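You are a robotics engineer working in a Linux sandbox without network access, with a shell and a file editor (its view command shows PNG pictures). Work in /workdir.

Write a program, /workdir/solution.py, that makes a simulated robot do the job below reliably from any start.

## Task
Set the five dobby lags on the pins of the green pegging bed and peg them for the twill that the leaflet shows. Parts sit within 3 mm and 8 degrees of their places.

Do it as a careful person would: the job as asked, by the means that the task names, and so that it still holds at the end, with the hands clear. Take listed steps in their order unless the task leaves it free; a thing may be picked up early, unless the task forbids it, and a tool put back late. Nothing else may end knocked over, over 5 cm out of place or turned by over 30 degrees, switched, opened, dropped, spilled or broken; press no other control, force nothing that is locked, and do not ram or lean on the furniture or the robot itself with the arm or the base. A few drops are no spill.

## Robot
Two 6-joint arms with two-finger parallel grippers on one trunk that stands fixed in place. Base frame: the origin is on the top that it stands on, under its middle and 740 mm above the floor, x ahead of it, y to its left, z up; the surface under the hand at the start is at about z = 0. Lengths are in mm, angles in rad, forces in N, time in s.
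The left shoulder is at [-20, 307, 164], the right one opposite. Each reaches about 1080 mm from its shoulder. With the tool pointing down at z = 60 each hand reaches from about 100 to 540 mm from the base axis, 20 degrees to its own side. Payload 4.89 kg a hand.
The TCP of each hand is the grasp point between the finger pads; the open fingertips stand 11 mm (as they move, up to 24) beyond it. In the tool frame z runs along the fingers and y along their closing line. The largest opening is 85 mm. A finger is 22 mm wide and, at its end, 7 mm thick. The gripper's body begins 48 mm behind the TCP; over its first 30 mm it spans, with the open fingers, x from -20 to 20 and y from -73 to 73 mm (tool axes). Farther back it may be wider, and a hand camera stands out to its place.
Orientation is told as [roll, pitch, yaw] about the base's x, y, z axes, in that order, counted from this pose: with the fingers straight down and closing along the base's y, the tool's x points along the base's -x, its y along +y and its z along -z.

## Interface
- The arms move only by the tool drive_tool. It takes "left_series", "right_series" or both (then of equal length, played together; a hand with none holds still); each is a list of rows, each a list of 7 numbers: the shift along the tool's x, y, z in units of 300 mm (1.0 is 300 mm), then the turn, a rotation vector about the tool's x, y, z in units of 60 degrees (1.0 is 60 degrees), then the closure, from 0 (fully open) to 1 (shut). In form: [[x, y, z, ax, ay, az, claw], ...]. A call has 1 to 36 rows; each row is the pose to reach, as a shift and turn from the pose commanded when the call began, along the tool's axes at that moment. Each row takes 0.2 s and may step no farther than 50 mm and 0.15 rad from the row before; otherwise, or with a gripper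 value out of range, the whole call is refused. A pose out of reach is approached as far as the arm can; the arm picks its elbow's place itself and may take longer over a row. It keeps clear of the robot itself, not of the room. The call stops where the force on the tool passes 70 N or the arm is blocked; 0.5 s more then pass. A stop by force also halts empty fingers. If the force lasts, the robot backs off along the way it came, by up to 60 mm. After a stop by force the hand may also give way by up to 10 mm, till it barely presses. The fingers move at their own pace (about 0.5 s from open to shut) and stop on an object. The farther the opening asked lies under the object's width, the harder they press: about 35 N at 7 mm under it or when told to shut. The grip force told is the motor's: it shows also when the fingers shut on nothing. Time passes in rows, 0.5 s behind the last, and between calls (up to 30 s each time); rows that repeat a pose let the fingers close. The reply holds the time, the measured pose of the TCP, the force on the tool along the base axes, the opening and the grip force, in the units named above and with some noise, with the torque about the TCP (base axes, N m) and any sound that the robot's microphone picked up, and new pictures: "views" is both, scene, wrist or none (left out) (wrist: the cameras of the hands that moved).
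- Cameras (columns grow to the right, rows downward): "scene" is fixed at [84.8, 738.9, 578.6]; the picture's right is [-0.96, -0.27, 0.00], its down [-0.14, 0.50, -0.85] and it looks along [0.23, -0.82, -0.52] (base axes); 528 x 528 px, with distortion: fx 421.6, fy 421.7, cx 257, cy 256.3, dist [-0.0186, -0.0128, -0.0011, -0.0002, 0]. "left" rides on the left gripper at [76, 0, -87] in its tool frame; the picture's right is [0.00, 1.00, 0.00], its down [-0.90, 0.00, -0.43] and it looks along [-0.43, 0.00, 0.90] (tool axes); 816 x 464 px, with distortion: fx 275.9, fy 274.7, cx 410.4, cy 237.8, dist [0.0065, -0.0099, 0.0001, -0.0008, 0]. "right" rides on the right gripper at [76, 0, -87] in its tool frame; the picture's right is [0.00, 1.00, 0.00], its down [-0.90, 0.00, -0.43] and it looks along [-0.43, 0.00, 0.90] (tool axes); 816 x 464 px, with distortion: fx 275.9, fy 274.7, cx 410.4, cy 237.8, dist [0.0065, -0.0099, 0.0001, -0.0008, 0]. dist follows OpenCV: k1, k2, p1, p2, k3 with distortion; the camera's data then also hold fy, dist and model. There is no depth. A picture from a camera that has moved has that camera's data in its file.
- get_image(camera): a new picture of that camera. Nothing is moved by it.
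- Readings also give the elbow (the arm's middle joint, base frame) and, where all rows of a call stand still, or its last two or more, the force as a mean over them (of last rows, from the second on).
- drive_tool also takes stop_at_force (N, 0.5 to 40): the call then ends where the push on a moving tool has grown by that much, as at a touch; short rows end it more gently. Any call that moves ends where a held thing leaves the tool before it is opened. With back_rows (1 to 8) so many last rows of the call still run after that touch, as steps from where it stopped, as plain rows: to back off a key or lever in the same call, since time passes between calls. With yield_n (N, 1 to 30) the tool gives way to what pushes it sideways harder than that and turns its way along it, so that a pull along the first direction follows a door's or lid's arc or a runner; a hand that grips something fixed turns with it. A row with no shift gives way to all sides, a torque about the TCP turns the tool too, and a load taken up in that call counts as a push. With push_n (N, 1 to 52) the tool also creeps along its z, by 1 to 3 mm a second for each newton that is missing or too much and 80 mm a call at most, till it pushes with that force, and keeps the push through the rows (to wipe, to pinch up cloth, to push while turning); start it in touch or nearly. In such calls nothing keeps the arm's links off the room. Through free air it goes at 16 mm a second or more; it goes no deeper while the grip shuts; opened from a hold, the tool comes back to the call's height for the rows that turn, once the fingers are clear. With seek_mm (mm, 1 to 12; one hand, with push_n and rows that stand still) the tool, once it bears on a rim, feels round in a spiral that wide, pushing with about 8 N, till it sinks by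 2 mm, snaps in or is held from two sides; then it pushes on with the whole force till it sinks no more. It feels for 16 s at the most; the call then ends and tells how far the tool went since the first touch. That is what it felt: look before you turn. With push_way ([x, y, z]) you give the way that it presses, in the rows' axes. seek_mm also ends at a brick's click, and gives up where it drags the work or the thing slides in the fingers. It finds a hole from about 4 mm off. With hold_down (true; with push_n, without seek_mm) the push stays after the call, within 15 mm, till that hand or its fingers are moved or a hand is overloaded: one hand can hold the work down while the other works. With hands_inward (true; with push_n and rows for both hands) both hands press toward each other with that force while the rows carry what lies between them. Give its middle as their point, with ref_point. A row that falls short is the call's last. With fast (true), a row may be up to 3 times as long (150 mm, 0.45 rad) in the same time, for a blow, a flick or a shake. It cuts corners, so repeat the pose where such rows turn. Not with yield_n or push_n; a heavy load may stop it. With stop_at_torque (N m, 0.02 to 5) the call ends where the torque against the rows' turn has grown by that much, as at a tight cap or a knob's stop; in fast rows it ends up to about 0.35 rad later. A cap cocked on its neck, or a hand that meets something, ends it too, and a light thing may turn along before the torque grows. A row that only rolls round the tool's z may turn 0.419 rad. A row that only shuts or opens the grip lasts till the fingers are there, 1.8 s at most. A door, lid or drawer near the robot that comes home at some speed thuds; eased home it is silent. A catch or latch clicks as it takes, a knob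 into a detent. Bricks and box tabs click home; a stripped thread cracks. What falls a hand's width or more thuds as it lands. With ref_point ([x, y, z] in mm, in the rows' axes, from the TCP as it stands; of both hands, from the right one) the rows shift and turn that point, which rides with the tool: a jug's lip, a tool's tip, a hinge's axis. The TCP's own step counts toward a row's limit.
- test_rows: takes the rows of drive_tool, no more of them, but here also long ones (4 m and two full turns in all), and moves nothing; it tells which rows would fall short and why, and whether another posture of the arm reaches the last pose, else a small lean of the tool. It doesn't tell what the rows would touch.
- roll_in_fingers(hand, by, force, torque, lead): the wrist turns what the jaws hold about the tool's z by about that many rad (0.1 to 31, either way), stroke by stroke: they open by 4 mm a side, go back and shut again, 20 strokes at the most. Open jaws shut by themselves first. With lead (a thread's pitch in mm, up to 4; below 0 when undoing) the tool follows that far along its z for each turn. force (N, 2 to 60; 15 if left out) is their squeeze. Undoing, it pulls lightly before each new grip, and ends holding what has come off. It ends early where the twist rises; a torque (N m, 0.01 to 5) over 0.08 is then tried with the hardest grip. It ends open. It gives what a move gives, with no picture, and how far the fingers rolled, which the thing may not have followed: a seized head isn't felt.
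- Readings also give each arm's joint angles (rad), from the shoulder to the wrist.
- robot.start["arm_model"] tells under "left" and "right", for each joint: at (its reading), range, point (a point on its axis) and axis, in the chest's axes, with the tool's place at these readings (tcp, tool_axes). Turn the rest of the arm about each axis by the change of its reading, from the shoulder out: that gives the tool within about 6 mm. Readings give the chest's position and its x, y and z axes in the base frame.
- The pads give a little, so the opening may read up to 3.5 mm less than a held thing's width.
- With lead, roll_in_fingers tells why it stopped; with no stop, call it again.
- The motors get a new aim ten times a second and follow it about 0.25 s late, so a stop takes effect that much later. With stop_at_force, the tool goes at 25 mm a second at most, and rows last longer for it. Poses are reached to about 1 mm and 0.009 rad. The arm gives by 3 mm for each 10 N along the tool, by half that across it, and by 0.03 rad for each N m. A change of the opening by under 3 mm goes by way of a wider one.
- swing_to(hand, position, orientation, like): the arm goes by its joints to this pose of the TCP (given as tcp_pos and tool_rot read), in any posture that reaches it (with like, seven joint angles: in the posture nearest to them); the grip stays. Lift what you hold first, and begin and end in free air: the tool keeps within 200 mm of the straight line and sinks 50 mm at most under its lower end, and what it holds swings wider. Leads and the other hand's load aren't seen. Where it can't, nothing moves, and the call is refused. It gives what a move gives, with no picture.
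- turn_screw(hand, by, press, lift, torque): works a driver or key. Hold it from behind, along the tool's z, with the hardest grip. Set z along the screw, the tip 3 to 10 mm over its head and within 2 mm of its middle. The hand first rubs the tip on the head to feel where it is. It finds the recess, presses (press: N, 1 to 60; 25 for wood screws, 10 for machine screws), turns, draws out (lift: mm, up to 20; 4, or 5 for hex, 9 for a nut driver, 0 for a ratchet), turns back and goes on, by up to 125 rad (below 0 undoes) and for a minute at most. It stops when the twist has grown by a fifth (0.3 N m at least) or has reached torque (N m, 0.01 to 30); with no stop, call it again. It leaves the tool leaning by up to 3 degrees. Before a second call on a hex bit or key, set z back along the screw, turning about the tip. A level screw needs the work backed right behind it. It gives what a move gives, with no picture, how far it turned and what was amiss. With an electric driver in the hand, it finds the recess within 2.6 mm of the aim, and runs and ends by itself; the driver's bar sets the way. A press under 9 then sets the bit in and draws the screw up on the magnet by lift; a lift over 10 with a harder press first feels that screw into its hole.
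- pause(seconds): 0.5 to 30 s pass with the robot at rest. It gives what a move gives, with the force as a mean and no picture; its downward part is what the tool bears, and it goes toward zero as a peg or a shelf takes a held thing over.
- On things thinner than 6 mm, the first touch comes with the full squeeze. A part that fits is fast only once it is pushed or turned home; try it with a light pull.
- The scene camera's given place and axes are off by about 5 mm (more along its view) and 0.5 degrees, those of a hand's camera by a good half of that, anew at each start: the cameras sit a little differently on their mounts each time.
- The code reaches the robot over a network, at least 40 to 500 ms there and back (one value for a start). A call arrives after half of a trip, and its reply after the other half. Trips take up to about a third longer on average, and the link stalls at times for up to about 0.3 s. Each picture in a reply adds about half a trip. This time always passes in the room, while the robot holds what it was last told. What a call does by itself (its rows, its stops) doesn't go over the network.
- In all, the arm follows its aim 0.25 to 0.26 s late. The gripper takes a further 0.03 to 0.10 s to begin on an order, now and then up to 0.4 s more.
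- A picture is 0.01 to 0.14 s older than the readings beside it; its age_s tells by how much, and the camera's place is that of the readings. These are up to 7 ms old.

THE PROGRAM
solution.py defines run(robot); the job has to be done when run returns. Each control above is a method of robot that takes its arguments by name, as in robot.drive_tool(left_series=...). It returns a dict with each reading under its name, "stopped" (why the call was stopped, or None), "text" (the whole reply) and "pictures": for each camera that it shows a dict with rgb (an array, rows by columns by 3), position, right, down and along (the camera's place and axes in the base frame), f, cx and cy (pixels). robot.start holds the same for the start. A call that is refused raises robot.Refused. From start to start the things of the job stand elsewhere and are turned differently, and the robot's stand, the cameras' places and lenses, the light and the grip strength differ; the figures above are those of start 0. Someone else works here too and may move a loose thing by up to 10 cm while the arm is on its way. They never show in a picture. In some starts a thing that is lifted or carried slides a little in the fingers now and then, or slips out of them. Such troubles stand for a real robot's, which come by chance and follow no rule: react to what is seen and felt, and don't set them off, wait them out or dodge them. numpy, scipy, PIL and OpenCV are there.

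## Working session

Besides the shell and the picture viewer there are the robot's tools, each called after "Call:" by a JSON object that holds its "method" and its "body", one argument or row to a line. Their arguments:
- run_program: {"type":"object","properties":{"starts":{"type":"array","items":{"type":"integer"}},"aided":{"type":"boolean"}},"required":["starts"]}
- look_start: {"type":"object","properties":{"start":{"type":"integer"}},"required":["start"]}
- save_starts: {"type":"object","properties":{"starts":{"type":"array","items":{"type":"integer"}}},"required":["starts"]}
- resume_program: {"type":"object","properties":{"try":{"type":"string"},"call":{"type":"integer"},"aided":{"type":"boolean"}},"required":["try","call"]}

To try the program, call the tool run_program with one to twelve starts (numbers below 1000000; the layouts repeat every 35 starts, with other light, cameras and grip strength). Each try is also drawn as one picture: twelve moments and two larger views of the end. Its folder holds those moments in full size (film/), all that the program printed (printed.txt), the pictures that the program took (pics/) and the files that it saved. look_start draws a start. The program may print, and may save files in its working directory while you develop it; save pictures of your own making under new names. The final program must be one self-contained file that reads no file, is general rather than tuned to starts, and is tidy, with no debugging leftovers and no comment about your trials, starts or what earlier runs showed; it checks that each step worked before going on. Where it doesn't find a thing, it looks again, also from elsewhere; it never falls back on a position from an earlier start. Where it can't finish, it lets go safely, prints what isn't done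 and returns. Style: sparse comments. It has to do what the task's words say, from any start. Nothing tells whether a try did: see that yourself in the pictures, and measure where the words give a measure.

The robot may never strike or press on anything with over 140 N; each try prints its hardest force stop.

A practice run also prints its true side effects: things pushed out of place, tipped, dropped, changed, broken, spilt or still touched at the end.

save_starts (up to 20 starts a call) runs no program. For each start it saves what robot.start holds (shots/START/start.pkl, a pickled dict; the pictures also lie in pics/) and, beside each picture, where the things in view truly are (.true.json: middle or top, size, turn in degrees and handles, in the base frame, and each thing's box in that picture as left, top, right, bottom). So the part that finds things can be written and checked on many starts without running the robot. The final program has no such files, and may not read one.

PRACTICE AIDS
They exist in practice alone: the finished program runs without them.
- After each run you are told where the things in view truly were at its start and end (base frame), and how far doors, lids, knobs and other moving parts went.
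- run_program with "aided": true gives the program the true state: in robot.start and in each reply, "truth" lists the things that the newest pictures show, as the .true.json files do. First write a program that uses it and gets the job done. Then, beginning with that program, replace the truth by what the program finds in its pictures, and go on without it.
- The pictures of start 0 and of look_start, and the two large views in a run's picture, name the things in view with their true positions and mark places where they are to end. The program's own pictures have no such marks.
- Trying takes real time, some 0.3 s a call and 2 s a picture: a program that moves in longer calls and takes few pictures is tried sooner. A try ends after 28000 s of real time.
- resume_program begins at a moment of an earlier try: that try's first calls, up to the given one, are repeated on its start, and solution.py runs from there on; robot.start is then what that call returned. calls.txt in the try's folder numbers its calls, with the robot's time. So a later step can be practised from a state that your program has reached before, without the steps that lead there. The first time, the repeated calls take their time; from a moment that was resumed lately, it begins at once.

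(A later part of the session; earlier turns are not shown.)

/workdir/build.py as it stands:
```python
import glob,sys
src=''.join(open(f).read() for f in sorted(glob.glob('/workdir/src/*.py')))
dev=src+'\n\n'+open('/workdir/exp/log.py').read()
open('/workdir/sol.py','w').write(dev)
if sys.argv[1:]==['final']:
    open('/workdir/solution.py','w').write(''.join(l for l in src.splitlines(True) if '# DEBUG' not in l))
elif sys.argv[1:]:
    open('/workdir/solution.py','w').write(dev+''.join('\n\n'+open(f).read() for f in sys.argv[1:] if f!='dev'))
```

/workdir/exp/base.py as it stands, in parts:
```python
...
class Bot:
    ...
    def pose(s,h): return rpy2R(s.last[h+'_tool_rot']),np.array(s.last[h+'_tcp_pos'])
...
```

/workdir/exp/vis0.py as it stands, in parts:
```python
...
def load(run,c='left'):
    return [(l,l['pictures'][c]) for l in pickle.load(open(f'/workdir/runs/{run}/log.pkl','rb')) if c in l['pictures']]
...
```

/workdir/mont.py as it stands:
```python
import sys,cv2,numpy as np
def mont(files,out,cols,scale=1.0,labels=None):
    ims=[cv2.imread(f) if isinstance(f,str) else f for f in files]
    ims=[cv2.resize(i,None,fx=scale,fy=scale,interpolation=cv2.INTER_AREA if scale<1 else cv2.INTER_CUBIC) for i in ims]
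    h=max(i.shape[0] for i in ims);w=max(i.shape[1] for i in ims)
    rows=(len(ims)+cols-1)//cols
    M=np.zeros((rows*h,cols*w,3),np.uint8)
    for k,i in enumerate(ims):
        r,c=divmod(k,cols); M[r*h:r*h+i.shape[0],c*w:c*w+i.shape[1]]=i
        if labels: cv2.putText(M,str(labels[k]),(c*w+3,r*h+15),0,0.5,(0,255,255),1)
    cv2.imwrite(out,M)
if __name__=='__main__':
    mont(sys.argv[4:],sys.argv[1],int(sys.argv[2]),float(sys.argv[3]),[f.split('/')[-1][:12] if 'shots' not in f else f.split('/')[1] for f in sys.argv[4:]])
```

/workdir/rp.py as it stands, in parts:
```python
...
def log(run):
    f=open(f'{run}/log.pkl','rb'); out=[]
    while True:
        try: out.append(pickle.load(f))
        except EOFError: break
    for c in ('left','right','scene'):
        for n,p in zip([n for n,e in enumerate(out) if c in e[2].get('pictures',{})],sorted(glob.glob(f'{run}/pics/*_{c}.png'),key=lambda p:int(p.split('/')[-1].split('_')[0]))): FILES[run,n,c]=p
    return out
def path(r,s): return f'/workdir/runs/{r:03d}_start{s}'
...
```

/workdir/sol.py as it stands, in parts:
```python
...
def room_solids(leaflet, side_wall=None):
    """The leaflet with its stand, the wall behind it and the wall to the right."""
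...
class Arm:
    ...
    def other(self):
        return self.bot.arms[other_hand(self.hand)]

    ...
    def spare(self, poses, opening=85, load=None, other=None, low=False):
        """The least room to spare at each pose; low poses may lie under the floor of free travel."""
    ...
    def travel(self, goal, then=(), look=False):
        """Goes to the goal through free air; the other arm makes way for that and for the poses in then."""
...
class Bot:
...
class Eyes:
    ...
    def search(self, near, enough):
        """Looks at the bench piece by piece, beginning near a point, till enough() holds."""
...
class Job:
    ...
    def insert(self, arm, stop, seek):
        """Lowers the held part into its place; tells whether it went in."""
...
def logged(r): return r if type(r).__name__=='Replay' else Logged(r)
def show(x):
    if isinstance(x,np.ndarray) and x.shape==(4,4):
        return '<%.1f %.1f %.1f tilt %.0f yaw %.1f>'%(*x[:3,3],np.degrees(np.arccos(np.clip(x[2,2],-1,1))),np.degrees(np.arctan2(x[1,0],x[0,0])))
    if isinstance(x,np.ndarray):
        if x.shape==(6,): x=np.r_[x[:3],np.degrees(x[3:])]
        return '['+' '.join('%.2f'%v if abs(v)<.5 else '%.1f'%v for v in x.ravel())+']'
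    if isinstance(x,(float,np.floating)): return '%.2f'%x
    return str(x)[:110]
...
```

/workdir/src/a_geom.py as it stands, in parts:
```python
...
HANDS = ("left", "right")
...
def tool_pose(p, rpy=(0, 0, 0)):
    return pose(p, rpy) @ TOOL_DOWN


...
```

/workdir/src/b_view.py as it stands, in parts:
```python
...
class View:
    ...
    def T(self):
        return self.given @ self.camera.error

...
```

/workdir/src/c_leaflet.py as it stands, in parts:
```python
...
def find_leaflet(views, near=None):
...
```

```bash
cd /workdir && python3 - <<'E'
from rp import *
np.set_printoptions(suppress=True,linewidth=200,precision=2)
run=path(14,170); L=log(run)
for n in range(112,126):
    name,kw,r=L[n]
    t=[ (t['centre'],t.get('tilt'),t.get('turn')) for t in r.get('truth',[]) if 'lag' in t['name']]
    print(n,name,[k for k in kw if 'series' in k],len(kw.get('right_series',[])),r['time'],r['right_tcp_pos'],r['right_tool_rot'],r['right_contact_force'],r['right_wrist_torque'],r['left_contact_force'],r['stopped'] and r['stopped'][:60])
    if n in (113,116,117): print('   ',r['left_joint angles'],[t for t in r.get('truth',[]) if 'lag' in t['name'] ][:5])
print(L[116][2]['text'])
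E
```

```text
112 drive_tool ['right_series'] 4 342.4 [12.3, 276.5, 124.2] [0.0, 0.002, 0.853] [-0.2, -0.5, 0.2] [0.01, 0.03, -0.01] [-0.7, -0.1, 0.6] None
113 drive_tool ['right_series'] 7 345.8 [46.6, 231.6, 89.4] [0.005, -0.009, 1.55] [0.7, 0.3, -0.4] [0.0, 0.03, -0.01] [-0.8, -0.8, 0.2] None
    [-1.077, -0.094, 0.0, 1.574, 1.478, 1.566, -0.29] [{'name': 'wooden lag', 'centre': [216.0, -10.0, 24.0], 'size': [216.0, 24.0, 16.0], 'yaw': -90.0, 'tilt': 0, 'foot_top_z': [16.0, 32.0]}, {'name': 'wooden lag', 'centre': [175.0, -10.0, 24.0], 'size': [216.0, 24.0, 16.0], 'yaw': -90.0, 'tilt': 0, 'foot_top_z': [16.0, 32.0]}, {'name': 'wooden lag', 'centre': [257.0, -10.0, 24.0], 'size': [216.0, 24.0, 16.0], 'yaw': -90.0, 'tilt': 0, 'foot_top_z': [16.0, 32.0]}, {'name': 'wooden lag', 'centre': [336.0, -9.0, 24.0], 'size': [216.0, 24.0, 16.0], 'yaw': 90.0, 'tilt': 0, 'foot_top_z': [16.0, 32.0]}, {'name': 'wooden lag', 'centre': [47.0, 232.0, 8.0], 'size': [216.0, 24.0, 16.0], 'yaw': -91.0, 'tilt': 0, 'foot_top_z': [0.0, 16.0]}]
114 drive_tool ['right_series'] 15 349.9 [46.7, 232.0, 30.4] [0.005, -0.009, 1.548] [-0.4, -0.3, 0.2] [0.01, -0.04, -0.04] [-0.3, -0.2, 0.2] None
115 drive_tool ['right_series'] 1 351.3 [46.8, 232.0, 30.6] [0.005, -0.009, 1.548] [0.3, -0.8, 1.1] [-0.03, 0.01, -0.02] [-0.7, -0.3, 0.1] None
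116 drive_tool ['right_series'] 8 353.7 [47.1, 231.3, 104.9] [0.005, -0.007, 1.557] [-0.1, 0.7, -2.4] [-0.21, 0.02, 0.01] [-0.1, -0.7, -0.8] None
    [-1.077, -0.094, 0.0, 1.574, 1.478, 1.566, -0.29] [{'name': 'wooden lag', 'centre': [216.0, -10.0, 24.0], 'size': [216.0, 24.0, 16.0], 'yaw': -90.0, 'tilt': 0, 'foot_top_z': [16.0, 32.0]}, {'name': 'wooden lag', 'centre': [175.0, -10.0, 24.0], 'size': [216.0, 24.0, 16.0], 'yaw': -90.0, 'tilt': 0, 'foot_top_z': [16.0, 32.0]}, {'name': 'wooden lag', 'centre': [257.0, -10.0, 24.0], 'size': [216.0, 24.0, 16.0], 'yaw': -90.0, 'tilt': 0, 'foot_top_z': [16.0, 32.0]}, {'name': 'wooden lag', 'centre': [336.0, -9.0, 24.0], 'size': [216.0, 24.0, 16.0], 'yaw': 90.0, 'tilt': 0, 'foot_top_z': [16.0, 32.0]}, {'name': 'wooden lag', 'centre': [47.0, 230.0, 82.0], 'size': [216.0, 24.0, 16.0], 'yaw': -91.0, 'tilt': 31, 'foot_top_z': [19.0, 145.0]}]
117 drive_tool ['right_series'] 9 356.6 [296.2, -10.6, 102.6] [-0.002, -0.004, 1.569] [-0.1, -0.5, -1.0] [-0.01, 0.0, 0.01] [-0.2, -0.4, 0.4] None
    [-1.077, -0.094, 0.0, 1.574, 1.478, 1.566, -0.29] [{'name': 'wooden lag', 'centre': [216.0, -10.0, 24.0], 'size': [216.0, 24.0, 16.0], 'yaw': -90.0, 'tilt': 0, 'foot_top_z': [16.0, 32.0]}, {'name': 'wooden lag', 'centre': [175.0, -10.0, 24.0], 'size': [216.0, 24.0, 16.0], 'yaw': -90.0, 'tilt': 0, 'foot_top_z': [16.0, 32.0]}, {'name': 'wooden lag', 'centre': [256.0, -10.0, 24.0], 'size': [216.0, 24.0, 16.0], 'yaw': -90.0, 'tilt': 0, 'foot_top_z': [16.0, 32.0]}, {'name': 'wooden lag', 'centre': [336.0, -9.0, 24.0], 'size': [216.0, 24.0, 16.0], 'yaw': 90.0, 'tilt': 0, 'foot_top_z': [16.0, 32.0]}, {'name': 'wooden lag', 'centre': [296.0, -12.0, 80.0], 'size': [216.0, 24.0, 16.0], 'yaw': -90.0, 'tilt': 24, 'foot_top_z': [28.0, 131.0]}]
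118 drive_tool ['right_series'] 8 358.2 [296.8, -10.4, 102.0] [-0.002, -0.005, 1.569] [0.0, -0.5, -0.8] [0.01, -0.01, 0.02] [0.7, 0.1, 0.3] stopped in row 2 (right hand): the force on the tool changed
119 drive_tool ['right_series'] 1 359.2 [296.0, -9.7, 103.6] [0.0, -0.005, 1.569] [-0.2, 0.6, -1.3] [-0.02, 0.04, -0.02] [-0.8, 0.1, 1.1] None
120 drive_tool ['right_series'] 2 360.4 [296.1, -9.7, 103.6] [0.0, -0.005, 1.569] [-0.3, 1.0, -0.5] [0.0, 0.02, 0.01] [1.1, -0.4, 0.3] None
121 drive_tool ['right_series'] 8 362.0 [296.5, -9.6, 103.3] [-0.002, -0.005, 1.569] [-0.3, 0.0, 0.2] [0.03, 0.0, -0.03] [-0.1, 0.0, 0.4] stopped in row 2 (right hand): the force on the tool changed
122 drive_tool ['right_series'] 1 363.1 [296.0, -9.5, 103.5] [-0.004, -0.003, 1.574] [0.8, -0.6, -0.8] [-0.01, -0.02, -0.01] [-0.3, 0.6, 0.4] None
123 drive_tool ['right_series'] 2 364.2 [296.0, -9.5, 103.4] [-0.004, -0.003, 1.574] [0.1, -0.4, -0.2] [0.0, 0.0, 0.0] [-0.2, 0.7, 0.8] None
124 drive_tool ['right_series'] 8 365.9 [295.2, -8.9, 103.5] [-0.001, -0.002, 1.573] [0.6, -0.1, -0.6] [0.03, 0.03, -0.03] [-0.5, 0.1, 0.4] stopped in row 2 (right hand): the force on the tool changed
125 drive_tool ['right_series'] 1 366.9 [295.2, -8.9, 103.4] [-0.003, -0.002, 1.573] [0.5, 0.7, -0.5] [0.0, 0.03, 0.04] [0.6, -0.3, -0.2] None
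time: 353.7
left_tcp_pos: [392.5, 752.3, 380.6]
left_tool_rot: [-0.005, 0.0, 0.787]
left_contact_force: [-0.1, -0.7, -0.8]
left_wrist_torque: [0.01, 0.02, -0.01]
left_opening: 28.6
left_gripper_force: 0.1
left_joint angles: [-1.077, -0.094, 0.0, 1.574, 1.478, 1.566, -0.29]
left_elbow: [46.7, 381.9, 585.1]
right_tcp_pos: [47.1, 231.3, 104.9]
right_tool_rot: [0.005, -0.007, 1.557]
right_contact_force: [-0.1, 0.7, -2.4]
right_wrist_torque: [-0.21, 0.02, 0.01]
right_opening: 24.1
right_gripper_force: 31.6
right_joint angles: [1.382, 0.478, 0.0, 1.613, 2.098, 1.566, -0.175]
right_elbow: [91.0, -228.5, 540.8]
right joints allow a turn about the tool's z of: [3.142, -1.92]
chest position: [0.0, -0.0, 164.0]
chest axes: [[1.0, 0.0, 0.0], [0.0, 1.0, 0.0], [0.0, 0.0, 1.0]]
hardest press of base, trunk or arm so far: 45 N
stops so far: 4
```

```bash
cd /workdir && cat > tmp/press.py <<'E'
import sys; sys.path.insert(0,'/workdir')
from rp import *
import re
for run in sys.argv[1:]:
    L=log(run); last=0; out=[]
    for n,(name,kw,r) in enumerate(L):
        m=re.search(r'hardest press[^:]*: (\d+)',r.get('text',''))
        if m and int(m[1])!=last:
            last=int(m[1]); h=[k[:-7] for k in kw if 'series' in k][0]
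            out.append(f"{n}:{last}N {h} {r[h+'_tcp_pos']} {r[h+'_tool_rot']}")
    print(run[-14:],out)
E
python3 tmp/press.py runs/012* runs/013* runs/014*
```

```text
uns/012_start1 []
ns/012_start11 []
uns/012_start2 []
uns/012_start3 []
uns/012_start5 []
uns/012_start8 []
s/013_start104 []
s/013_start106 []
s/013_start107 []
s/013_start109 []
s/013_start112 []
s/013_start114 []
s/013_start115 []
s/013_start117 []
s/013_start118 []
s/013_start119 []
s/013_start121 []
s/013_start124 []
s/014_start104 []
s/014_start112 []
s/014_start124 []
s/014_start146 []
s/014_start165 ['53:72N right [524.2, -368.4, 375.6] [0.016, 0.01, 0.11]', '330:78N right [524.0, -367.4, 378.8] [0.005, 0.007, 0.113]']
s/014_start170 ['39:45N right [521.1, -472.9, 376.9] [0.009, 0.01, -0.112]', '302:49N right [520.4, -473.8, 377.5] [0.007, 0.007, -0.138]']
```

```bash
cd /workdir && cat > tmp/p2.py <<'E'
import sys; sys.path.insert(0,'/workdir')
from rp import *
np.set_printoptions(suppress=True,linewidth=200,precision=0)
def dump(run,ns):
    L=log(run); W=pickle.load(open(run+'/world.pkl','rb'))
    print(run,'leaflet',show(W['leaflet']),[ (T[:3,3]-T[:3,2]*h[2]).round() for T,h in W['room'][2:]])
    for n in ns:
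        name,kw,r=L[n]
        print(n,[ (k,len(kw[k])) for k in kw if 'series' in k],r['time'],r['stopped'])
        for h in HANDS: print('    ',h,r[h+'_tcp_pos'],r[h+'_tool_rot'],r[h+'_joint angles'],r[h+'_elbow'],r[h+'_contact_force'])
        print('    ',[l for l in r['text'].split('\n') if any(w in l for w in ('press','short','sound','heard','touch'))])
if __name__=='__main__':
    dump(path(14,165),[51,52,53,54,329,330]); dump(path(14,170),[38,39,301,302])
E
python3 tmp/p2.py
```

```text
/workdir/runs/014_start165 leaflet <429.6 75.9 0.0 tilt 0 yaw -0.5> [array([625.,   0.,   0.]), array([   0., -583.,    0.])]
51 [('left_series', 8)] 156.6 stopped in row 2 (left hand): the arm was blocked (hand on something outside); the commanded pose is now the measured one
     left [509.6, 353.8, 386.4] [-0.007, 0.002, -0.16] [-0.157, -0.129, 0.0, 1.588, 1.454, 1.566, -0.318] [6.3, 407.7, 585.7] [0.2, -0.1, -0.3]
     right [175.3, 88.8, 89.5] [0.004, 0.0, 1.571] [1.086, 0.234, 0.0, 2.014, 2.248, 1.567, -0.483] [100.8, -327.8, 577.2] [0.0, -0.6, -0.4]
     []
52 [('right_series', 8)] 158.2 None
     left [510.8, 354.5, 386.8] [-0.007, 0.0, -0.16] [-0.157, -0.127, 0.0, 1.588, 1.457, 1.564, -0.319] [6.3, 407.7, 585.7] [0.4, -0.7, 0.3]
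     right [181.0, 227.5, 113.5] [0.049, -0.171, 2.011] [1.121, 0.447, 0.0, 1.667, 2.183, 1.407, -0.888] [132.0, -253.0, 545.1] [0.1, 1.0, 0.0]
     ['right hand out of reach, approached as far as the arm can: row 5 (row 5: the arm would meet the other arm; short by 27.0 mm and 0.087 rad)']
53 [('right_series', 17)] 163.5 stopped in row 17 (right hand): the arm was blocked (hand on something outside); the commanded pose is now the measured one
     left [503.4, 359.7, 378.0] [-0.007, 0.002, -0.16] [-0.173, -0.148, 0.0, 1.627, 1.475, 1.564, -0.333] [0.1, 403.4, 582.7] [0.6, -0.4, -0.3]
     right [524.2, -368.4, 375.6] [0.016, 0.01, 0.11] [-0.187, -0.096, 0.0, 1.585, 1.475, 1.559, -0.297] [20.0, -405.6, 585.5] [0.0, 0.0, -0.2]
     ['hardest press of base, trunk or arm so far: 72 N']
54 [('left_series', 9)] 165.9 None
     left [271.6, 386.6, 115.5] [0.004, 0.299, -0.824] [-0.192, -0.529, 0.0, 2.543, 1.857, 1.824, -0.997] [-146.7, 373.2, 531.9] [0.7, -0.7, 0.9]
     right [524.3, -368.4, 375.7] [0.016, 0.009, 0.11] [-0.187, -0.096, 0.0, 1.585, 1.477, 1.559, -0.297] [20.0, -405.6, 585.5] [0.1, 0.3, 0.2]
     ['hardest press of base, trunk or arm so far: 72 N']
329 [('right_series', 4)] 775.5 None
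     left [528.9, 370.9, 380.5] [0.003, -0.004, -0.106] [-0.182, -0.093, 0.0, 1.574, 1.487, 1.574, -0.288] [21.4, 407.8, 587.6] [-0.9, 0.4, 0.9]
     right [453.0, 387.9, 95.8] [0.0, -0.003, -0.526] [0.969, 1.206, 0.0, 0.307, 1.515, 1.574, 1.494] [278.0, -89.8, 316.6] [-0.1, -0.8, -0.8]
     ['hardest press of base, trunk or arm so far: 72 N']
330 [('right_series', 20)] 781.8 stopped in row 20 (right hand): the arm was blocked (hand on something outside); the commanded pose is now the measured one
     left [528.9, 370.7, 380.3] [0.003, -0.004, -0.106] [-0.182, -0.093, 0.0, 1.574, 1.487, 1.574, -0.288] [21.4, 407.8, 587.6] [-0.4, -0.1, 0.6]
     right [524.0, -367.4, 378.8] [0.005, 0.007, 0.113] [-0.18, -0.098, 0.0, 1.58, 1.475, 1.569, -0.293] [19.3, -407.5, 587.9] [0.3, -0.2, -0.2]
     ['hardest press of base, trunk or arm so far: 78 N']
/workdir/runs/014_start170 leaflet <437.1 -1.9 0.0 tilt 0 yaw -2.9> [array([632.,   0.,   0.]), array([   0., -682.,    0.])]
38 [('right_series', 4)] 143.8 None
     left [525.5, 485.4, 378.7] [0.0, -0.002, 0.14] [-0.429, -0.096, 0.0, 1.581, 1.487, 1.571, -0.288] [25.9, 395.6, 583.6] [0.2, 0.9, -0.5]
     right [294.5, 291.5, 133.0] [-0.004, -0.002, 1.176] [1.073, 0.67, 0.0, 1.216, 1.888, 1.574, -0.101] [180.9, -183.5, 494.5] [-0.4, 0.0, 0.0]
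     []
39 [('right_series', 20)] 149.8 stopped in row 20 (right hand): the arm was blocked (hand on something outside); the commanded pose is now the measured one
     left [525.8, 485.1, 378.6] [0.0, -0.002, 0.14] [-0.428, -0.094, 0.0, 1.58, 1.487, 1.571, -0.288] [29.3, 396.4, 586.1] [0.8, -0.1, -0.7]
     right [521.1, -472.9, 376.9] [0.009, 0.01, -0.112] [-0.41, -0.103, 0.0, 1.588, 1.475, 1.566, -0.298] [23.2, -394.9, 586.2] [0.2, 0.4, 0.2]
     ['hardest press of base, trunk or arm so far: 45 N']
301 [('right_series', 5)] 738.9 None
     left [495.5, 596.2, 380.0] [0.003, 0.0, 0.384] [-0.672, -0.094, 0.0, 1.576, 1.482, 1.574, -0.286] [32.6, 387.6, 585.5] [0.1, 0.5, -0.2]
     right [458.6, 152.5, 225.5] [-0.002, -0.002, -0.523] [0.77, 0.489, 0.0, 1.267, 1.754, 1.573, 1.293] [200.3, -275.8, 541.1] [0.5, 0.2, -0.2]
     ['hardest press of base, trunk or arm so far: 45 N']
302 [('right_series', 15)] 747.0 stopped in row 15 (right hand): the arm was blocked (hand on something outside); the commanded pose is now the measured one
     left [495.3, 596.0, 380.3] [0.003, 0.0, 0.384] [-0.672, -0.094, 0.0, 1.576, 1.482, 1.574, -0.286] [30.4, 390.7, 586.7] [0.5, -1.3, 0.7]
     right [520.4, -473.8, 377.5] [0.007, 0.007, -0.138] [-0.412, -0.105, 0.0, 1.59, 1.475, 1.566, -0.274] [24.3, -398.0, 587.3] [-3.3, 0.8, -1.7]
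     ['hardest press of base, trunk or arm so far: 49 N']
```

```bash
cd /workdir && ls shots/25/pics; python3 mont.py tmp/m.png 3 0.8 shots/25/pics/*scene.png shots/25/pics/*left.png shots/25/pics/*right.png shots/30/pics/*scene.png shots/30/pics/*left.png shots/30/pics/*right.png; python3 - <<'E'
import pickle,glob
for s in range(35):
    r=pickle.load(open(f'/workdir/shots/{s}/start.pkl','rb')); print(s,r['left_tcp_pos'],r['right_tcp_pos'],r['chest axes'][0],end=' | ' if s%2==0 else '\n')
E
grep -l "blocked" runs/01[234]*/calls.txt; head -5 runs/014_start165/calls.txt
```

```text
000_left.json
000_left.png
000_left.true.json
000_right.json
000_right.png
000_right.true.json
000_scene.json
000_scene.png
000_scene.true.json
0 [553.2, -93.3, 256.1] [137.9, -657.3, 299.4] [1.0, 0.0004, 0.0] | 1 [474.8, -9.8, 283.3] [163.2, -676.1, 243.1] [1.0, 0.0004, 0.0]
2 [560.7, -17.1, 311.0] [153.6, -659.0, 274.8] [1.0, 0.0004, 0.0] | 3 [547.6, 122.5, 268.9] [574.1, -511.7, 333.2] [1.0, 0.0004, 0.0]
4 [473.8, -28.2, 285.5] [488.9, -578.9, 247.7] [1.0, 0.0004, 0.0] | 5 [560.9, 7.1, 326.1] [155.1, -658.8, 347.7] [1.0, 0.0004, 0.0]
6 [474.8, 7.5, 285.8] [595.3, -460.4, 334.2] [1.0, 0.0, 0.0] | 7 [595.5, 528.0, 260.2] [545.0, -133.5, 314.0] [1.0, 0.0, 0.0]
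8 [377.3, 846.3, 309.8] [541.6, -146.6, 347.4] [1.0, 0.0, 0.0] | 9 [560.0, 30.9, 263.8] [478.5, -292.6, 336.1] [1.0, 0.0004, 0.0]
10 [626.7, 88.1, 300.9] [488.0, -416.9, 262.6] [1.0, 0.0004, 0.0] | 11 [532.6, 176.3, 301.3] [568.4, -375.7, 293.8] [1.0, 0.0004, 0.0]
12 [554.2, 86.3, 323.5] [558.5, -478.4, 344.3] [1.0, 0.0, 0.0] | 13 [550.4, 109.5, 257.1] [502.2, -335.8, 257.4] [1.0, 0.0, 0.0]
14 [559.9, 34.3, 280.0] [421.9, -429.1, 251.9] [1.0, 0.0004, 0.0] | 15 [557.3, 63.8, 287.9] [520.4, -466.0, 260.1] [1.0, 0.0004, 0.0]
16 [474.5, 11.3, 273.5] [492.5, -449.4, 343.1] [1.0, 0.0004, 0.0] | 17 [561.0, 6.7, 305.4] [591.0, -552.2, 289.0] [1.0, 0.0004, 0.0]
18 [472.7, -42.7, 273.7] [166.8, -680.1, 335.5] [1.0, 0.0, 0.0] | 19 [474.6, 9.3, 267.2] [142.2, -649.8, 317.8] [1.0, 0.0004, 0.0]
20 [549.3, 114.4, 309.4] [577.1, -402.5, 341.6] [1.0, 0.0, 0.0] | 21 [560.6, -16.1, 334.8] [488.5, -397.1, 344.1] [1.0, 0.0004, 0.0]
22 [580.0, 179.2, 304.1] [627.5, -326.5, 264.5] [1.0, 0.0004, 0.0] | 23 [610.2, 66.2, 267.3] [519.3, -578.5, 264.2] [1.0, 0.0004, 0.0]
24 [651.5, 53.1, 247.1] [466.6, -466.3, 290.6] [1.0, 0.0004, 0.0] | 25 [592.0, 456.6, 313.7] [546.6, -125.9, 306.7] [1.0, 0.0, 0.0]
26 [544.5, 135.2, 248.2] [645.0, -398.2, 281.1] [1.0, 0.0, 0.0] | 27 [537.3, 161.9, 250.4] [488.9, -356.2, 336.9] [1.0, 0.0, 0.0]
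28 [560.8, 10.6, 250.6] [471.2, -407.8, 311.7] [1.0, 0.0004, 0.0] | 29 [473.1, -37.4, 300.6] [390.3, -470.6, 296.8] [1.0, 0.0004, 0.0]
30 [560.5, -27.8, 302.0] [484.0, -588.6, 254.1] [1.0, 0.0004, 0.0] | 31 [557.2, 64.6, 338.3] [502.7, -399.7, 260.2] [1.0, 0.0004, 0.0]
32 [528.2, 189.1, 338.0] [607.8, -261.4, 263.9] [1.0, 0.0, 0.0] | 33 [636.8, 54.4, 280.2] [471.6, -422.3, 268.9] [1.0, 0.0004, 0.0]
34 [599.0, 491.8, 313.3] [557.5, -62.9, 331.6] [1.0, 0.0, 0.0] | 1 4.7 s drive_tool
2 6.3 s drive_tool
3 8.2 s drive_tool
4 10.0 s drive_tool
5 11.8 s drive_tool
```

View /workdir/tmp/m.png

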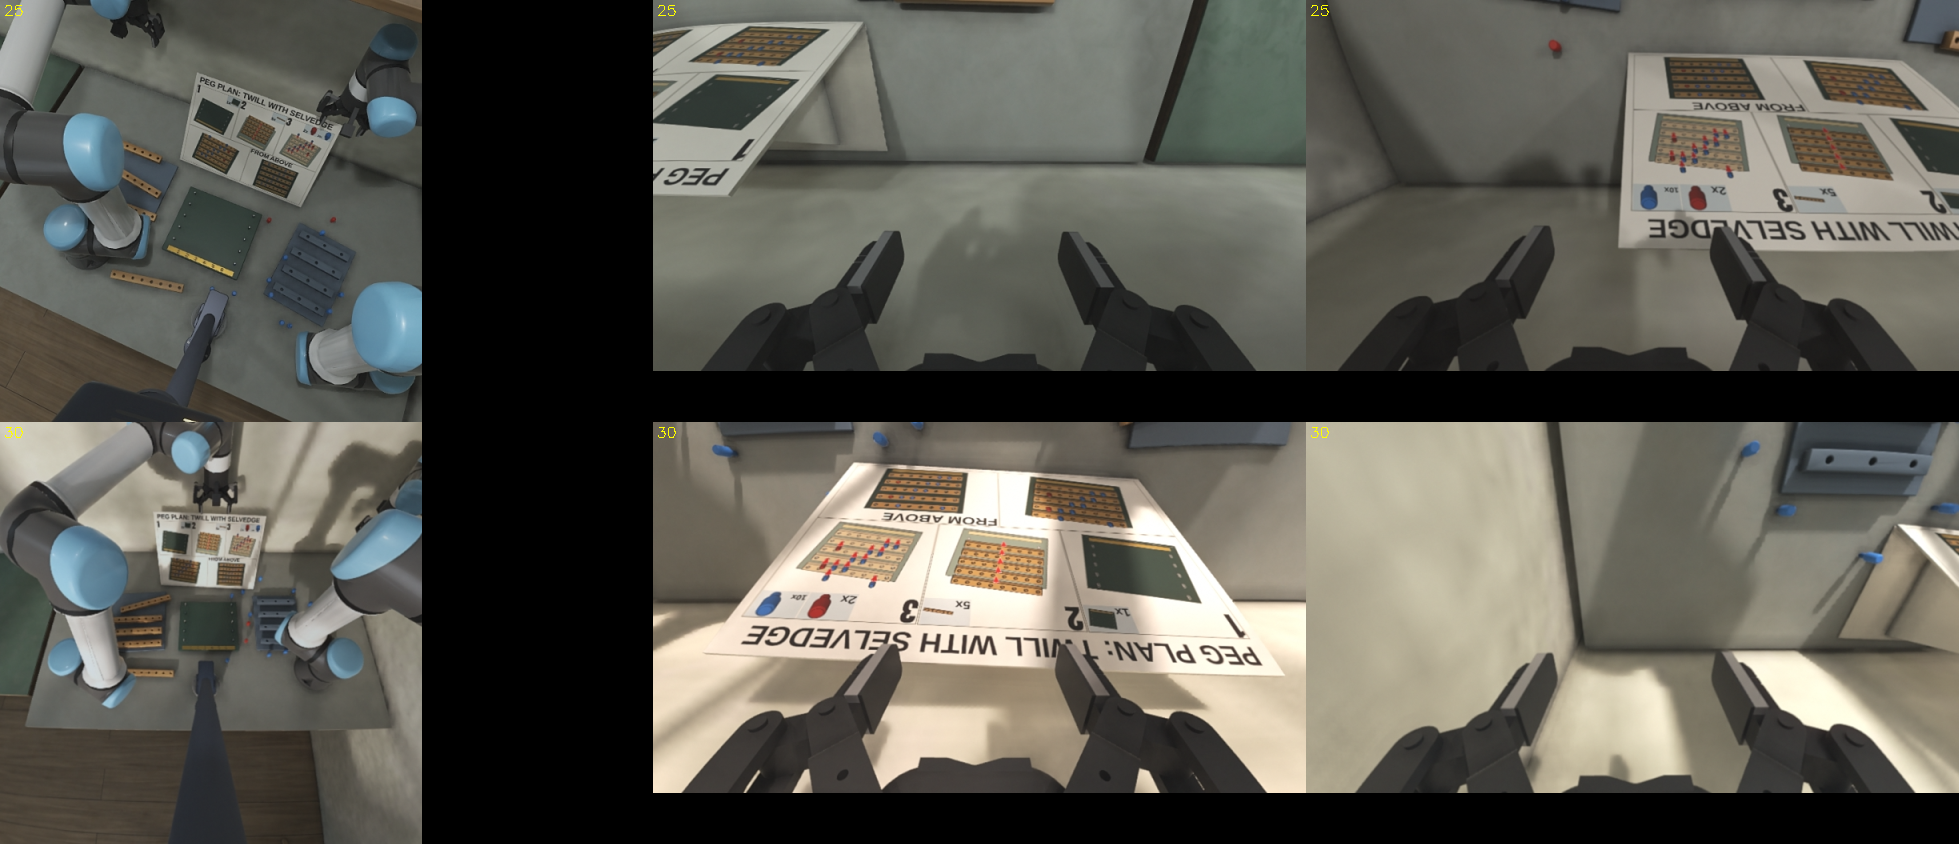

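```bash
cd /workdir && cat > tmp/blocked.py <<'E'
import sys,os; sys.path.insert(0,'/workdir')
from rp import *
for run in sys.argv[1:]:
    if not os.path.exists(run+'/log.pkl'): continue
    L=log(run); W=pickle.load(open(run+'/world.pkl','rb')) if os.path.exists(run+'/world.pkl') else None
    for n,(name,kw,r) in enumerate(L):
        s=r.get('stopped') or ''
        sh=[l for l in r.get('text','').split('\n') if 'short' in l]
        if (s and 'as much as was asked' not in s and 'held thing' not in s) or sh:
            h=[k[:-7] for k in kw if 'series' in k][0]; p=L[n-1][2]
            print(run[-12:],n,W and W['leaflet'][:2,3].round(),h,len(kw[h+'_series']),p[h+'_tcp_pos'],'->',r[h+'_tcp_pos'],r[h+'_tool_rot'],s[11:75],sh and sh[0][60:])
E
python3 tmp/blocked.py runs/01[0234]*
```

```text
Traceback (most recent call last):
  File "/workdir/tmp/blocked.py", line 5, in <module>
    L=log(run); W=pickle.load(open(run+'/world.pkl','rb')) if os.path.exists(run+'/world.pkl') else None
  File "/workdir/rp.py", line 14, in log
    for n,p in zip([n for n,e in enumerate(out) if c in e[2].get('pictures',{})],sorted(glob.glob(f'{run}/pics/*_{c}.png'),key=lambda p:int(p.split('/')[-1].split('_')[0]))): FILES[run,n,c]=p
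                                                        ^^^^^^^^
AttributeError: 'str' object has no attribute 'get'
```

```bash
cd /workdir && python3 tmp/blocked.py runs/01[234]*
```

```text
s/012_start3 323 None left 3 [236.3, -54.9, 67.5] -> [235.1, -57.1, 56.8] [-0.004, 0.838, 1.822] row 3 (left hand): it sank and bears again, or is held from two  []
013_start119 355 [547. -38.] right 3 [211.2, 36.3, 67.0] -> [208.9, 36.8, 57.3] [0.003, 0.747, -0.229] row 3 (right hand): it sank and bears again, or is held from two []
014_start165 51 [430.  76.] left 8 [528.7, 371.2, 379.1] -> [509.6, 353.8, 386.4] [-0.007, 0.002, -0.16] row 2 (left hand): the arm was blocked (hand on something outsid []
014_start165 52 [430.  76.] right 8 [175.3, 88.8, 89.5] -> [181.0, 227.5, 113.5] [0.049, -0.171, 2.011]  ow 5 (row 5: the arm would meet the other arm; short by 27.0 mm and 0.087 rad)
014_start165 53 [430.  76.] right 17 [181.0, 227.5, 113.5] -> [524.2, -368.4, 375.6] [0.016, 0.01, 0.11] row 17 (right hand): the arm was blocked (hand on something outs []
014_start165 71 [430.  76.] right 20 [248.4, 380.6, 109.6] -> [517.5, -363.5, 368.9] [0.014, 0.0, 0.101] row 20 (right hand): the arm was blocked (hand on something outs []
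014_start165 105 [430.  76.] right 14 [335.7, 91.7, 89.5] -> [517.9, -364.3, 370.4] [0.0, 0.0, 0.11] row 14 (right hand): the arm was blocked (hand on something outs []
014_start165 330 [430.  76.] right 20 [453.0, 387.9, 95.8] -> [524.0, -367.4, 378.8] [0.005, 0.007, 0.113] row 20 (right hand): the arm was blocked (hand on something outs []
014_start165 374 [430.  76.] right 17 [215.6, 194.1, 114.7] -> [523.7, -370.5, 377.3] [0.009, 0.002, 0.107] row 17 (right hand): the arm was blocked (hand on something outs []
014_start170 39 [437.  -2.] right 20 [294.5, 291.5, 133.0] -> [521.1, -472.9, 376.9] [0.009, 0.01, -0.112] row 20 (right hand): the arm was blocked (hand on something outs []
014_start170 78 [437.  -2.] right 15 [175.8, -10.8, 89.4] -> [519.3, -478.8, 376.1] [0.005, 0.005, -0.121] row 15 (right hand): the arm was blocked (hand on something outs []
014_start170 89 [437.  -2.] right 20 [161.2, 241.7, 89.8] -> [521.5, -475.3, 376.3] [0.005, 0.005, -0.115] row 20 (right hand): the arm was blocked (hand on something outs []
014_start170 93 [437.  -2.] right 22 [190.0, 367.8, 224.8] -> [513.0, -468.4, 368.4] [0.01, 0.007, -0.128] row 22 (right hand): the arm was blocked (hand on something outs []
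014_start170 134 [437.  -2.] right 19 [341.9, 278.8, 132.1] -> [513.0, -468.7, 369.4] [0.007, 0.002, -0.12] row 19 (right hand): the arm was blocked (hand on something outs []
014_start170 302 [437.  -2.] right 15 [458.6, 152.5, 225.5] -> [520.4, -473.8, 377.5] [0.007, 0.007, -0.138] row 15 (right hand): the arm was blocked (hand on something outs []
014_start170 330 [437.  -2.] right 15 [126.7, -38.0, 138.9] -> [518.4, -477.5, 377.2] [0.005, 0.005, -0.148] row 15 (right hand): the arm was blocked (hand on something outs []
```

```bash
cd /workdir && ls exp; cat > exp/up.py <<'E'
def run(robot):
    robot = logged(robot)
    job = Job(robot); bot = job.bot
    leaflet = job.eyes.find_leaflet(); bot.room = room_solids(leaflet); print(show(leaflet))
    arm = bot.arms["right"]
    for p, rpy in (((330, -200, 400), (0, -1.2, 0)), ((330, -60, 400), (0, -1.45, 0)), ((330, -260, 480), (0, -1.45, 0)),
                   ((300, -200, 400), (0, -1.2, -0.6)), ((300, -100, 400), (0, -1.2, 0.7))):
        try:
            arm.travel(tool_pose(p, rpy), look=True); print("ok", p)
        except Trouble as t:
            print(t, p)
E
python3 build.py exp/up.py
```

```text
base.py
e1.py
e2.py
e3.py
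e4.py
e5.py
g1.py
kin0.py
log.py
vis0.py
```

Call:
{"method": "run_program", "body": {
  "starts": [165],
  "aided": true
}}

```text
start 165: the program ran to its end; ended at 3 s after 1 calls; force stops 0; side effects: none; picture: runs/015_start165/film.png
truly, at the start (base frame, mm): pegging bed middle [245.0, 90.0, 16.0], turned -90.0 degrees; wooden lag middle [162.0, 397.0, 17.0], turned -90.0 degrees; wooden lag middle [31.0, 210.0, 8.0], turned -79.0 degrees; wooden lag middle [401.0, 445.0, 17.0], turned 89.0 degrees; wooden lag middle [303.0, 395.0, 17.0], turned -99.0 degrees; wooden lag middle [209.0, 375.0, 17.0], turned -88.0 degrees; blue dobby peg middle [73.0, -191.0, 16.0], turned 21.0 degrees; blue dobby peg middle [153.0, -304.0, 25.0], turned -31.0 degrees; blue dobby peg middle [96.0, -38.0, 16.0], turned 177.0 degrees; red dobby peg middle [343.0, -56.0, 16.0], turned -28.0 degrees; blue dobby peg middle [131.0, -136.0, 25.0], turned -87.0 degrees; blue dobby peg middle [171.0, -117.0, 16.0], turned -18.0 degrees; blue dobby peg middle [75.0, -216.0, 16.0], turned 80.0 degrees; blue dobby peg middle [250.0, -138.0, 25.0], turned 60.0 degrees; red dobby peg middle [422.0, -238.0, 16.0], turned -72.0 degrees; blue dobby peg middle [365.0, -218.0, 25.0], turned -110.0 degrees
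truly, at the end (base frame, mm): pegging bed middle [245.0, 90.0, 16.0], turned -90.0 degrees; wooden lag middle [162.0, 397.0, 17.0], turned -90.0 degrees; wooden lag middle [31.0, 210.0, 8.0], turned -79.0 degrees; wooden lag middle [401.0, 445.0, 17.0], turned 89.0 degrees; wooden lag middle [303.0, 395.0, 17.0], turned -99.0 degrees; wooden lag middle [209.0, 375.0, 17.0], turned -88.0 degrees; blue dobby peg middle [73.0, -191.0, 16.0], turned 21.0 degrees; blue dobby peg middle [153.0, -304.0, 25.0], turned -31.0 degrees; blue dobby peg middle [96.0, -38.0, 16.0], turned 177.0 degrees; red dobby peg middle [343.0, -56.0, 16.0], turned -28.0 degrees; blue dobby peg middle [131.0, -136.0, 25.0], turned -87.0 degrees; blue dobby peg middle [171.0, -117.0, 16.0], turned -18.0 degrees; blue dobby peg middle [75.0, -216.0, 16.0], turned 80.0 degrees; blue dobby peg middle [250.0, -138.0, 25.0], turned 60.0 degrees; red dobby peg middle [422.0, -238.0, 16.0], turned -72.0 degrees; blue dobby peg middle [365.0, -218.0, 25.0], turned -110.0 degrees
<428.7 79.3 0.0 tilt 0 yaw -0.5>
the right hand did not get to its goal (330, -200, 400)
the right hand did not get to its goal (330, -60, 400)
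the right hand did not get to its goal (330, -260, 480)
the right hand did not get to its goal (300, -200, 400)
the right hand did not get to its goal (300, -100, 400)
```

```bash
cd /workdir && python3 - <<'E'
from rp import *
r=pickle.load(open('shots/25/start.pkl','rb'))
class R: start=r
bot=Bot(R); bot.room=room_solids(pose((429,78,0)),-583)
for h in HANDS:
  arm=bot.arms[h]
  for lean in (-1.0,-1.2,-1.5):
    for yaw in (-0.7,0,0.7):
      P=[(x,y,z) for x in range(200,560,40) for y in range(-500,501,50) for z in (200,260,320,400,480)]
      T=np.array([tool_pose(p,(0,lean,yaw)) for p in P]); s=arm.spare(T,other=arm.other.links)
      ok=[p for p,a in zip(P,s) if a>5]
      print(h,lean,yaw,len(ok),sorted(ok)[:5])
E
```

```text
left -1.0 -0.7 514 [(200, -150, 260), (200, -150, 320), (200, -150, 400), (200, -150, 480), (200, -100, 200)]
left -1.0 0 247 [(200, 300, 320), (200, 300, 400), (200, 300, 480), (240, 250, 320), (240, 250, 400)]
left -1.0 0.7 85 [(280, 400, 320), (280, 400, 400), (280, 400, 480), (320, 400, 320), (320, 400, 400)]
left -1.2 -0.7 484 [(200, -150, 400), (200, -150, 480), (200, -100, 200), (200, -100, 260), (200, -100, 320)]
left -1.2 0 182 [(280, 250, 400), (280, 250, 480), (320, 150, 200), (320, 150, 260), (320, 150, 320)]
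left -1.2 0.7 59 [(320, 450, 400), (320, 450, 480), (360, 400, 320), (360, 400, 400), (360, 400, 480)]
left -1.5 -0.7 305 [(200, -100, 400), (200, -100, 480), (200, -50, 260), (200, -50, 320), (200, -50, 400)]
left -1.5 0 117 [(240, 300, 480), (280, 250, 400), (280, 250, 480), (320, 200, 320), (320, 200, 400)]
left -1.5 0.7 33 [(320, 450, 480), (360, 450, 400), (360, 450, 480), (400, 450, 400), (400, 450, 480)]
right -1.0 -0.7 86 [(280, -400, 320), (280, -400, 400), (280, -400, 480), (320, -450, 320), (320, -450, 400)]
right -1.0 0 225 [(280, -150, 200), (320, -150, 200), (320, -150, 260), (320, -100, 200), (320, -100, 260)]
right -1.0 0.7 429 [(200, 0, 200), (200, 0, 260), (200, 50, 200), (200, 50, 260), (200, 50, 320)]
right -1.2 -0.7 59 [(320, -450, 400), (320, -450, 480), (360, -450, 400), (360, -450, 480), (360, -400, 320)]
right -1.2 0 170 [(320, -150, 200), (320, -150, 260), (320, -150, 320), (360, -300, 400), (360, -300, 480)]
right -1.2 0.7 409 [(200, -50, 260), (200, 0, 200), (200, 0, 260), (200, 0, 320), (200, 50, 200)]
right -1.5 -0.7 33 [(320, -450, 480), (360, -450, 400), (360, -450, 480), (400, -500, 400), (400, -500, 480)]
right -1.5 0 106 [(320, -200, 320), (320, -200, 400), (360, -250, 400), (360, -250, 480), (360, -200, 320)]
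right -1.5 0.7 297 [(200, -50, 320), (200, 0, 260), (200, 0, 320), (200, 0, 400), (200, 50, 260)]
```

```bash
cd /workdir && cat > exp/up.py <<'E'
def run(robot):
    robot = logged(robot)
    job = Job(robot); bot = job.bot
    leaflet = job.eyes.find_leaflet(); bot.room = room_solids(leaflet); print(show(leaflet))
    arm = bot.arms["right"]
    for p, rpy in (((365, -250, 400), (0, -1.5, 0)), ((360, -200, 320), (0, -1.5, 0)), ((400, -380, 400), (0, -1.5, -0.3)),
                   ((330, -50, 400), (0, -1.5, 0.35)), ((240, 0, 400), (0, -1.5, 0.7)), ((240, 0, 320), (0, -1.2, 0.7))):
        try:
            arm.travel(tool_pose(p, rpy), look=True); print("ok", p)
        except Trouble as t:
            print(t, p)
E
python3 build.py exp/up.py
```

```text
(no output)
```

Call:
{"method": "run_program", "body": {
  "starts": [170],
  "aided": true
}}

```text
start 170: the program ran to its end; ended at 16 s after 6 calls; force stops 0; side effects: none; picture: runs/016_start170/film.png
truly, at the start (base frame, mm): pegging bed middle [245.0, -10.0, 16.0], turned -90.0 degrees; wooden lag middle [160.0, 287.0, 17.0], turned -87.0 degrees; wooden lag middle [214.0, 290.0, 17.0], turned -87.0 degrees; wooden lag middle [267.0, 293.0, 17.0], turned -87.0 degrees; wooden lag middle [342.0, 261.0, 17.0], turned 108.0 degrees; wooden lag middle [47.0, 232.0, 8.0], turned -91.0 degrees; blue dobby peg middle [118.0, -248.0, 16.0], turned 125.0 degrees; blue dobby peg middle [292.0, -185.0, 16.0], turned -49.0 degrees; red dobby peg middle [251.0, -175.0, 16.0], turned -153.0 degrees; blue dobby peg middle [411.0, -389.0, 16.0], turned -26.0 degrees; blue dobby peg middle [384.0, -112.0, 16.0], turned 129.0 degrees; blue dobby peg middle [403.0, -163.0, 16.0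], turned 104.0 degrees; blue dobby peg middle [95.0, -83.0, 16.0], turned -71.0 degrees; red dobby peg middle [175.0, -161.0, 16.0], turned -152.0 degrees; blue dobby peg middle [345.0, -451.0, 16.0], turned -94.0 degrees; blue dobby peg middle [472.0, -245.0, 16.0], turned -91.0 degrees
truly, at the end (base frame, mm): pegging bed middle [245.0, -10.0, 16.0], turned -90.0 degrees; wooden lag middle [160.0, 287.0, 17.0], turned -87.0 degrees; wooden lag middle [214.0, 290.0, 17.0], turned -87.0 degrees; wooden lag middle [267.0, 293.0, 17.0], turned -87.0 degrees; wooden lag middle [342.0, 261.0, 17.0], turned 108.0 degrees; wooden lag middle [47.0, 232.0, 8.0], turned -91.0 degrees; blue dobby peg middle [292.0, -185.0, 16.0], turned -49.0 degrees; blue dobby peg middle [411.0, -389.0, 16.0], turned -26.0 degrees; blue dobby peg middle [384.0, -112.0, 16.0], turned 129.0 degrees; blue dobby peg middle [403.0, -163.0, 16.0], turned 104.0 degrees; blue dobby peg middle [95.0, -83.0, 16.0], turned -71.0 degrees; blue dobby peg middle [345.0, -451.0, 16.0], turned -94.0 degrees; blue dobby peg middle [472.0, -245.0, 16.0], turned -91.0 degrees; peg plan leaflet middle [533.0, -8.0, 133.0], turned -93.0 degrees; peg rack middle [265.0, -300.0, 12.0], turned -90.0 degrees; lag board middle [267.0, 293.0, 5.0], turned -87.0 degrees
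<439.2 -7.0 0.0 tilt 0 yaw -2.8>
ok (365, -250, 400)
ok (360, -200, 320)
ok (400, -380, 400)
ok (330, -50, 400)
ok (240, 0, 400)
ok (240, 0, 320)
```

```bash
cd /workdir && ls runs/016_start170/pics; python3 - <<'E'
import cv2,glob
from mont import mont
fs=sorted(glob.glob('/workdir/runs/016_start170/pics/*_right.png'))[1:]
mont([cv2.rotate(cv2.imread(f),cv2.ROTATE_180) for f in fs],'tmp/m.png',2,1.0,list(range(len(fs))))
E
```

```text
000_left.json
000_left.png
000_right.json
000_right.png
000_scene.json
000_scene.png
001_right.json
001_right.png
003_right.json
003_right.png
004_right.json
004_right.png
005_right.json
005_right.png
007_right.json
007_right.png
008_right.json
008_right.png
```

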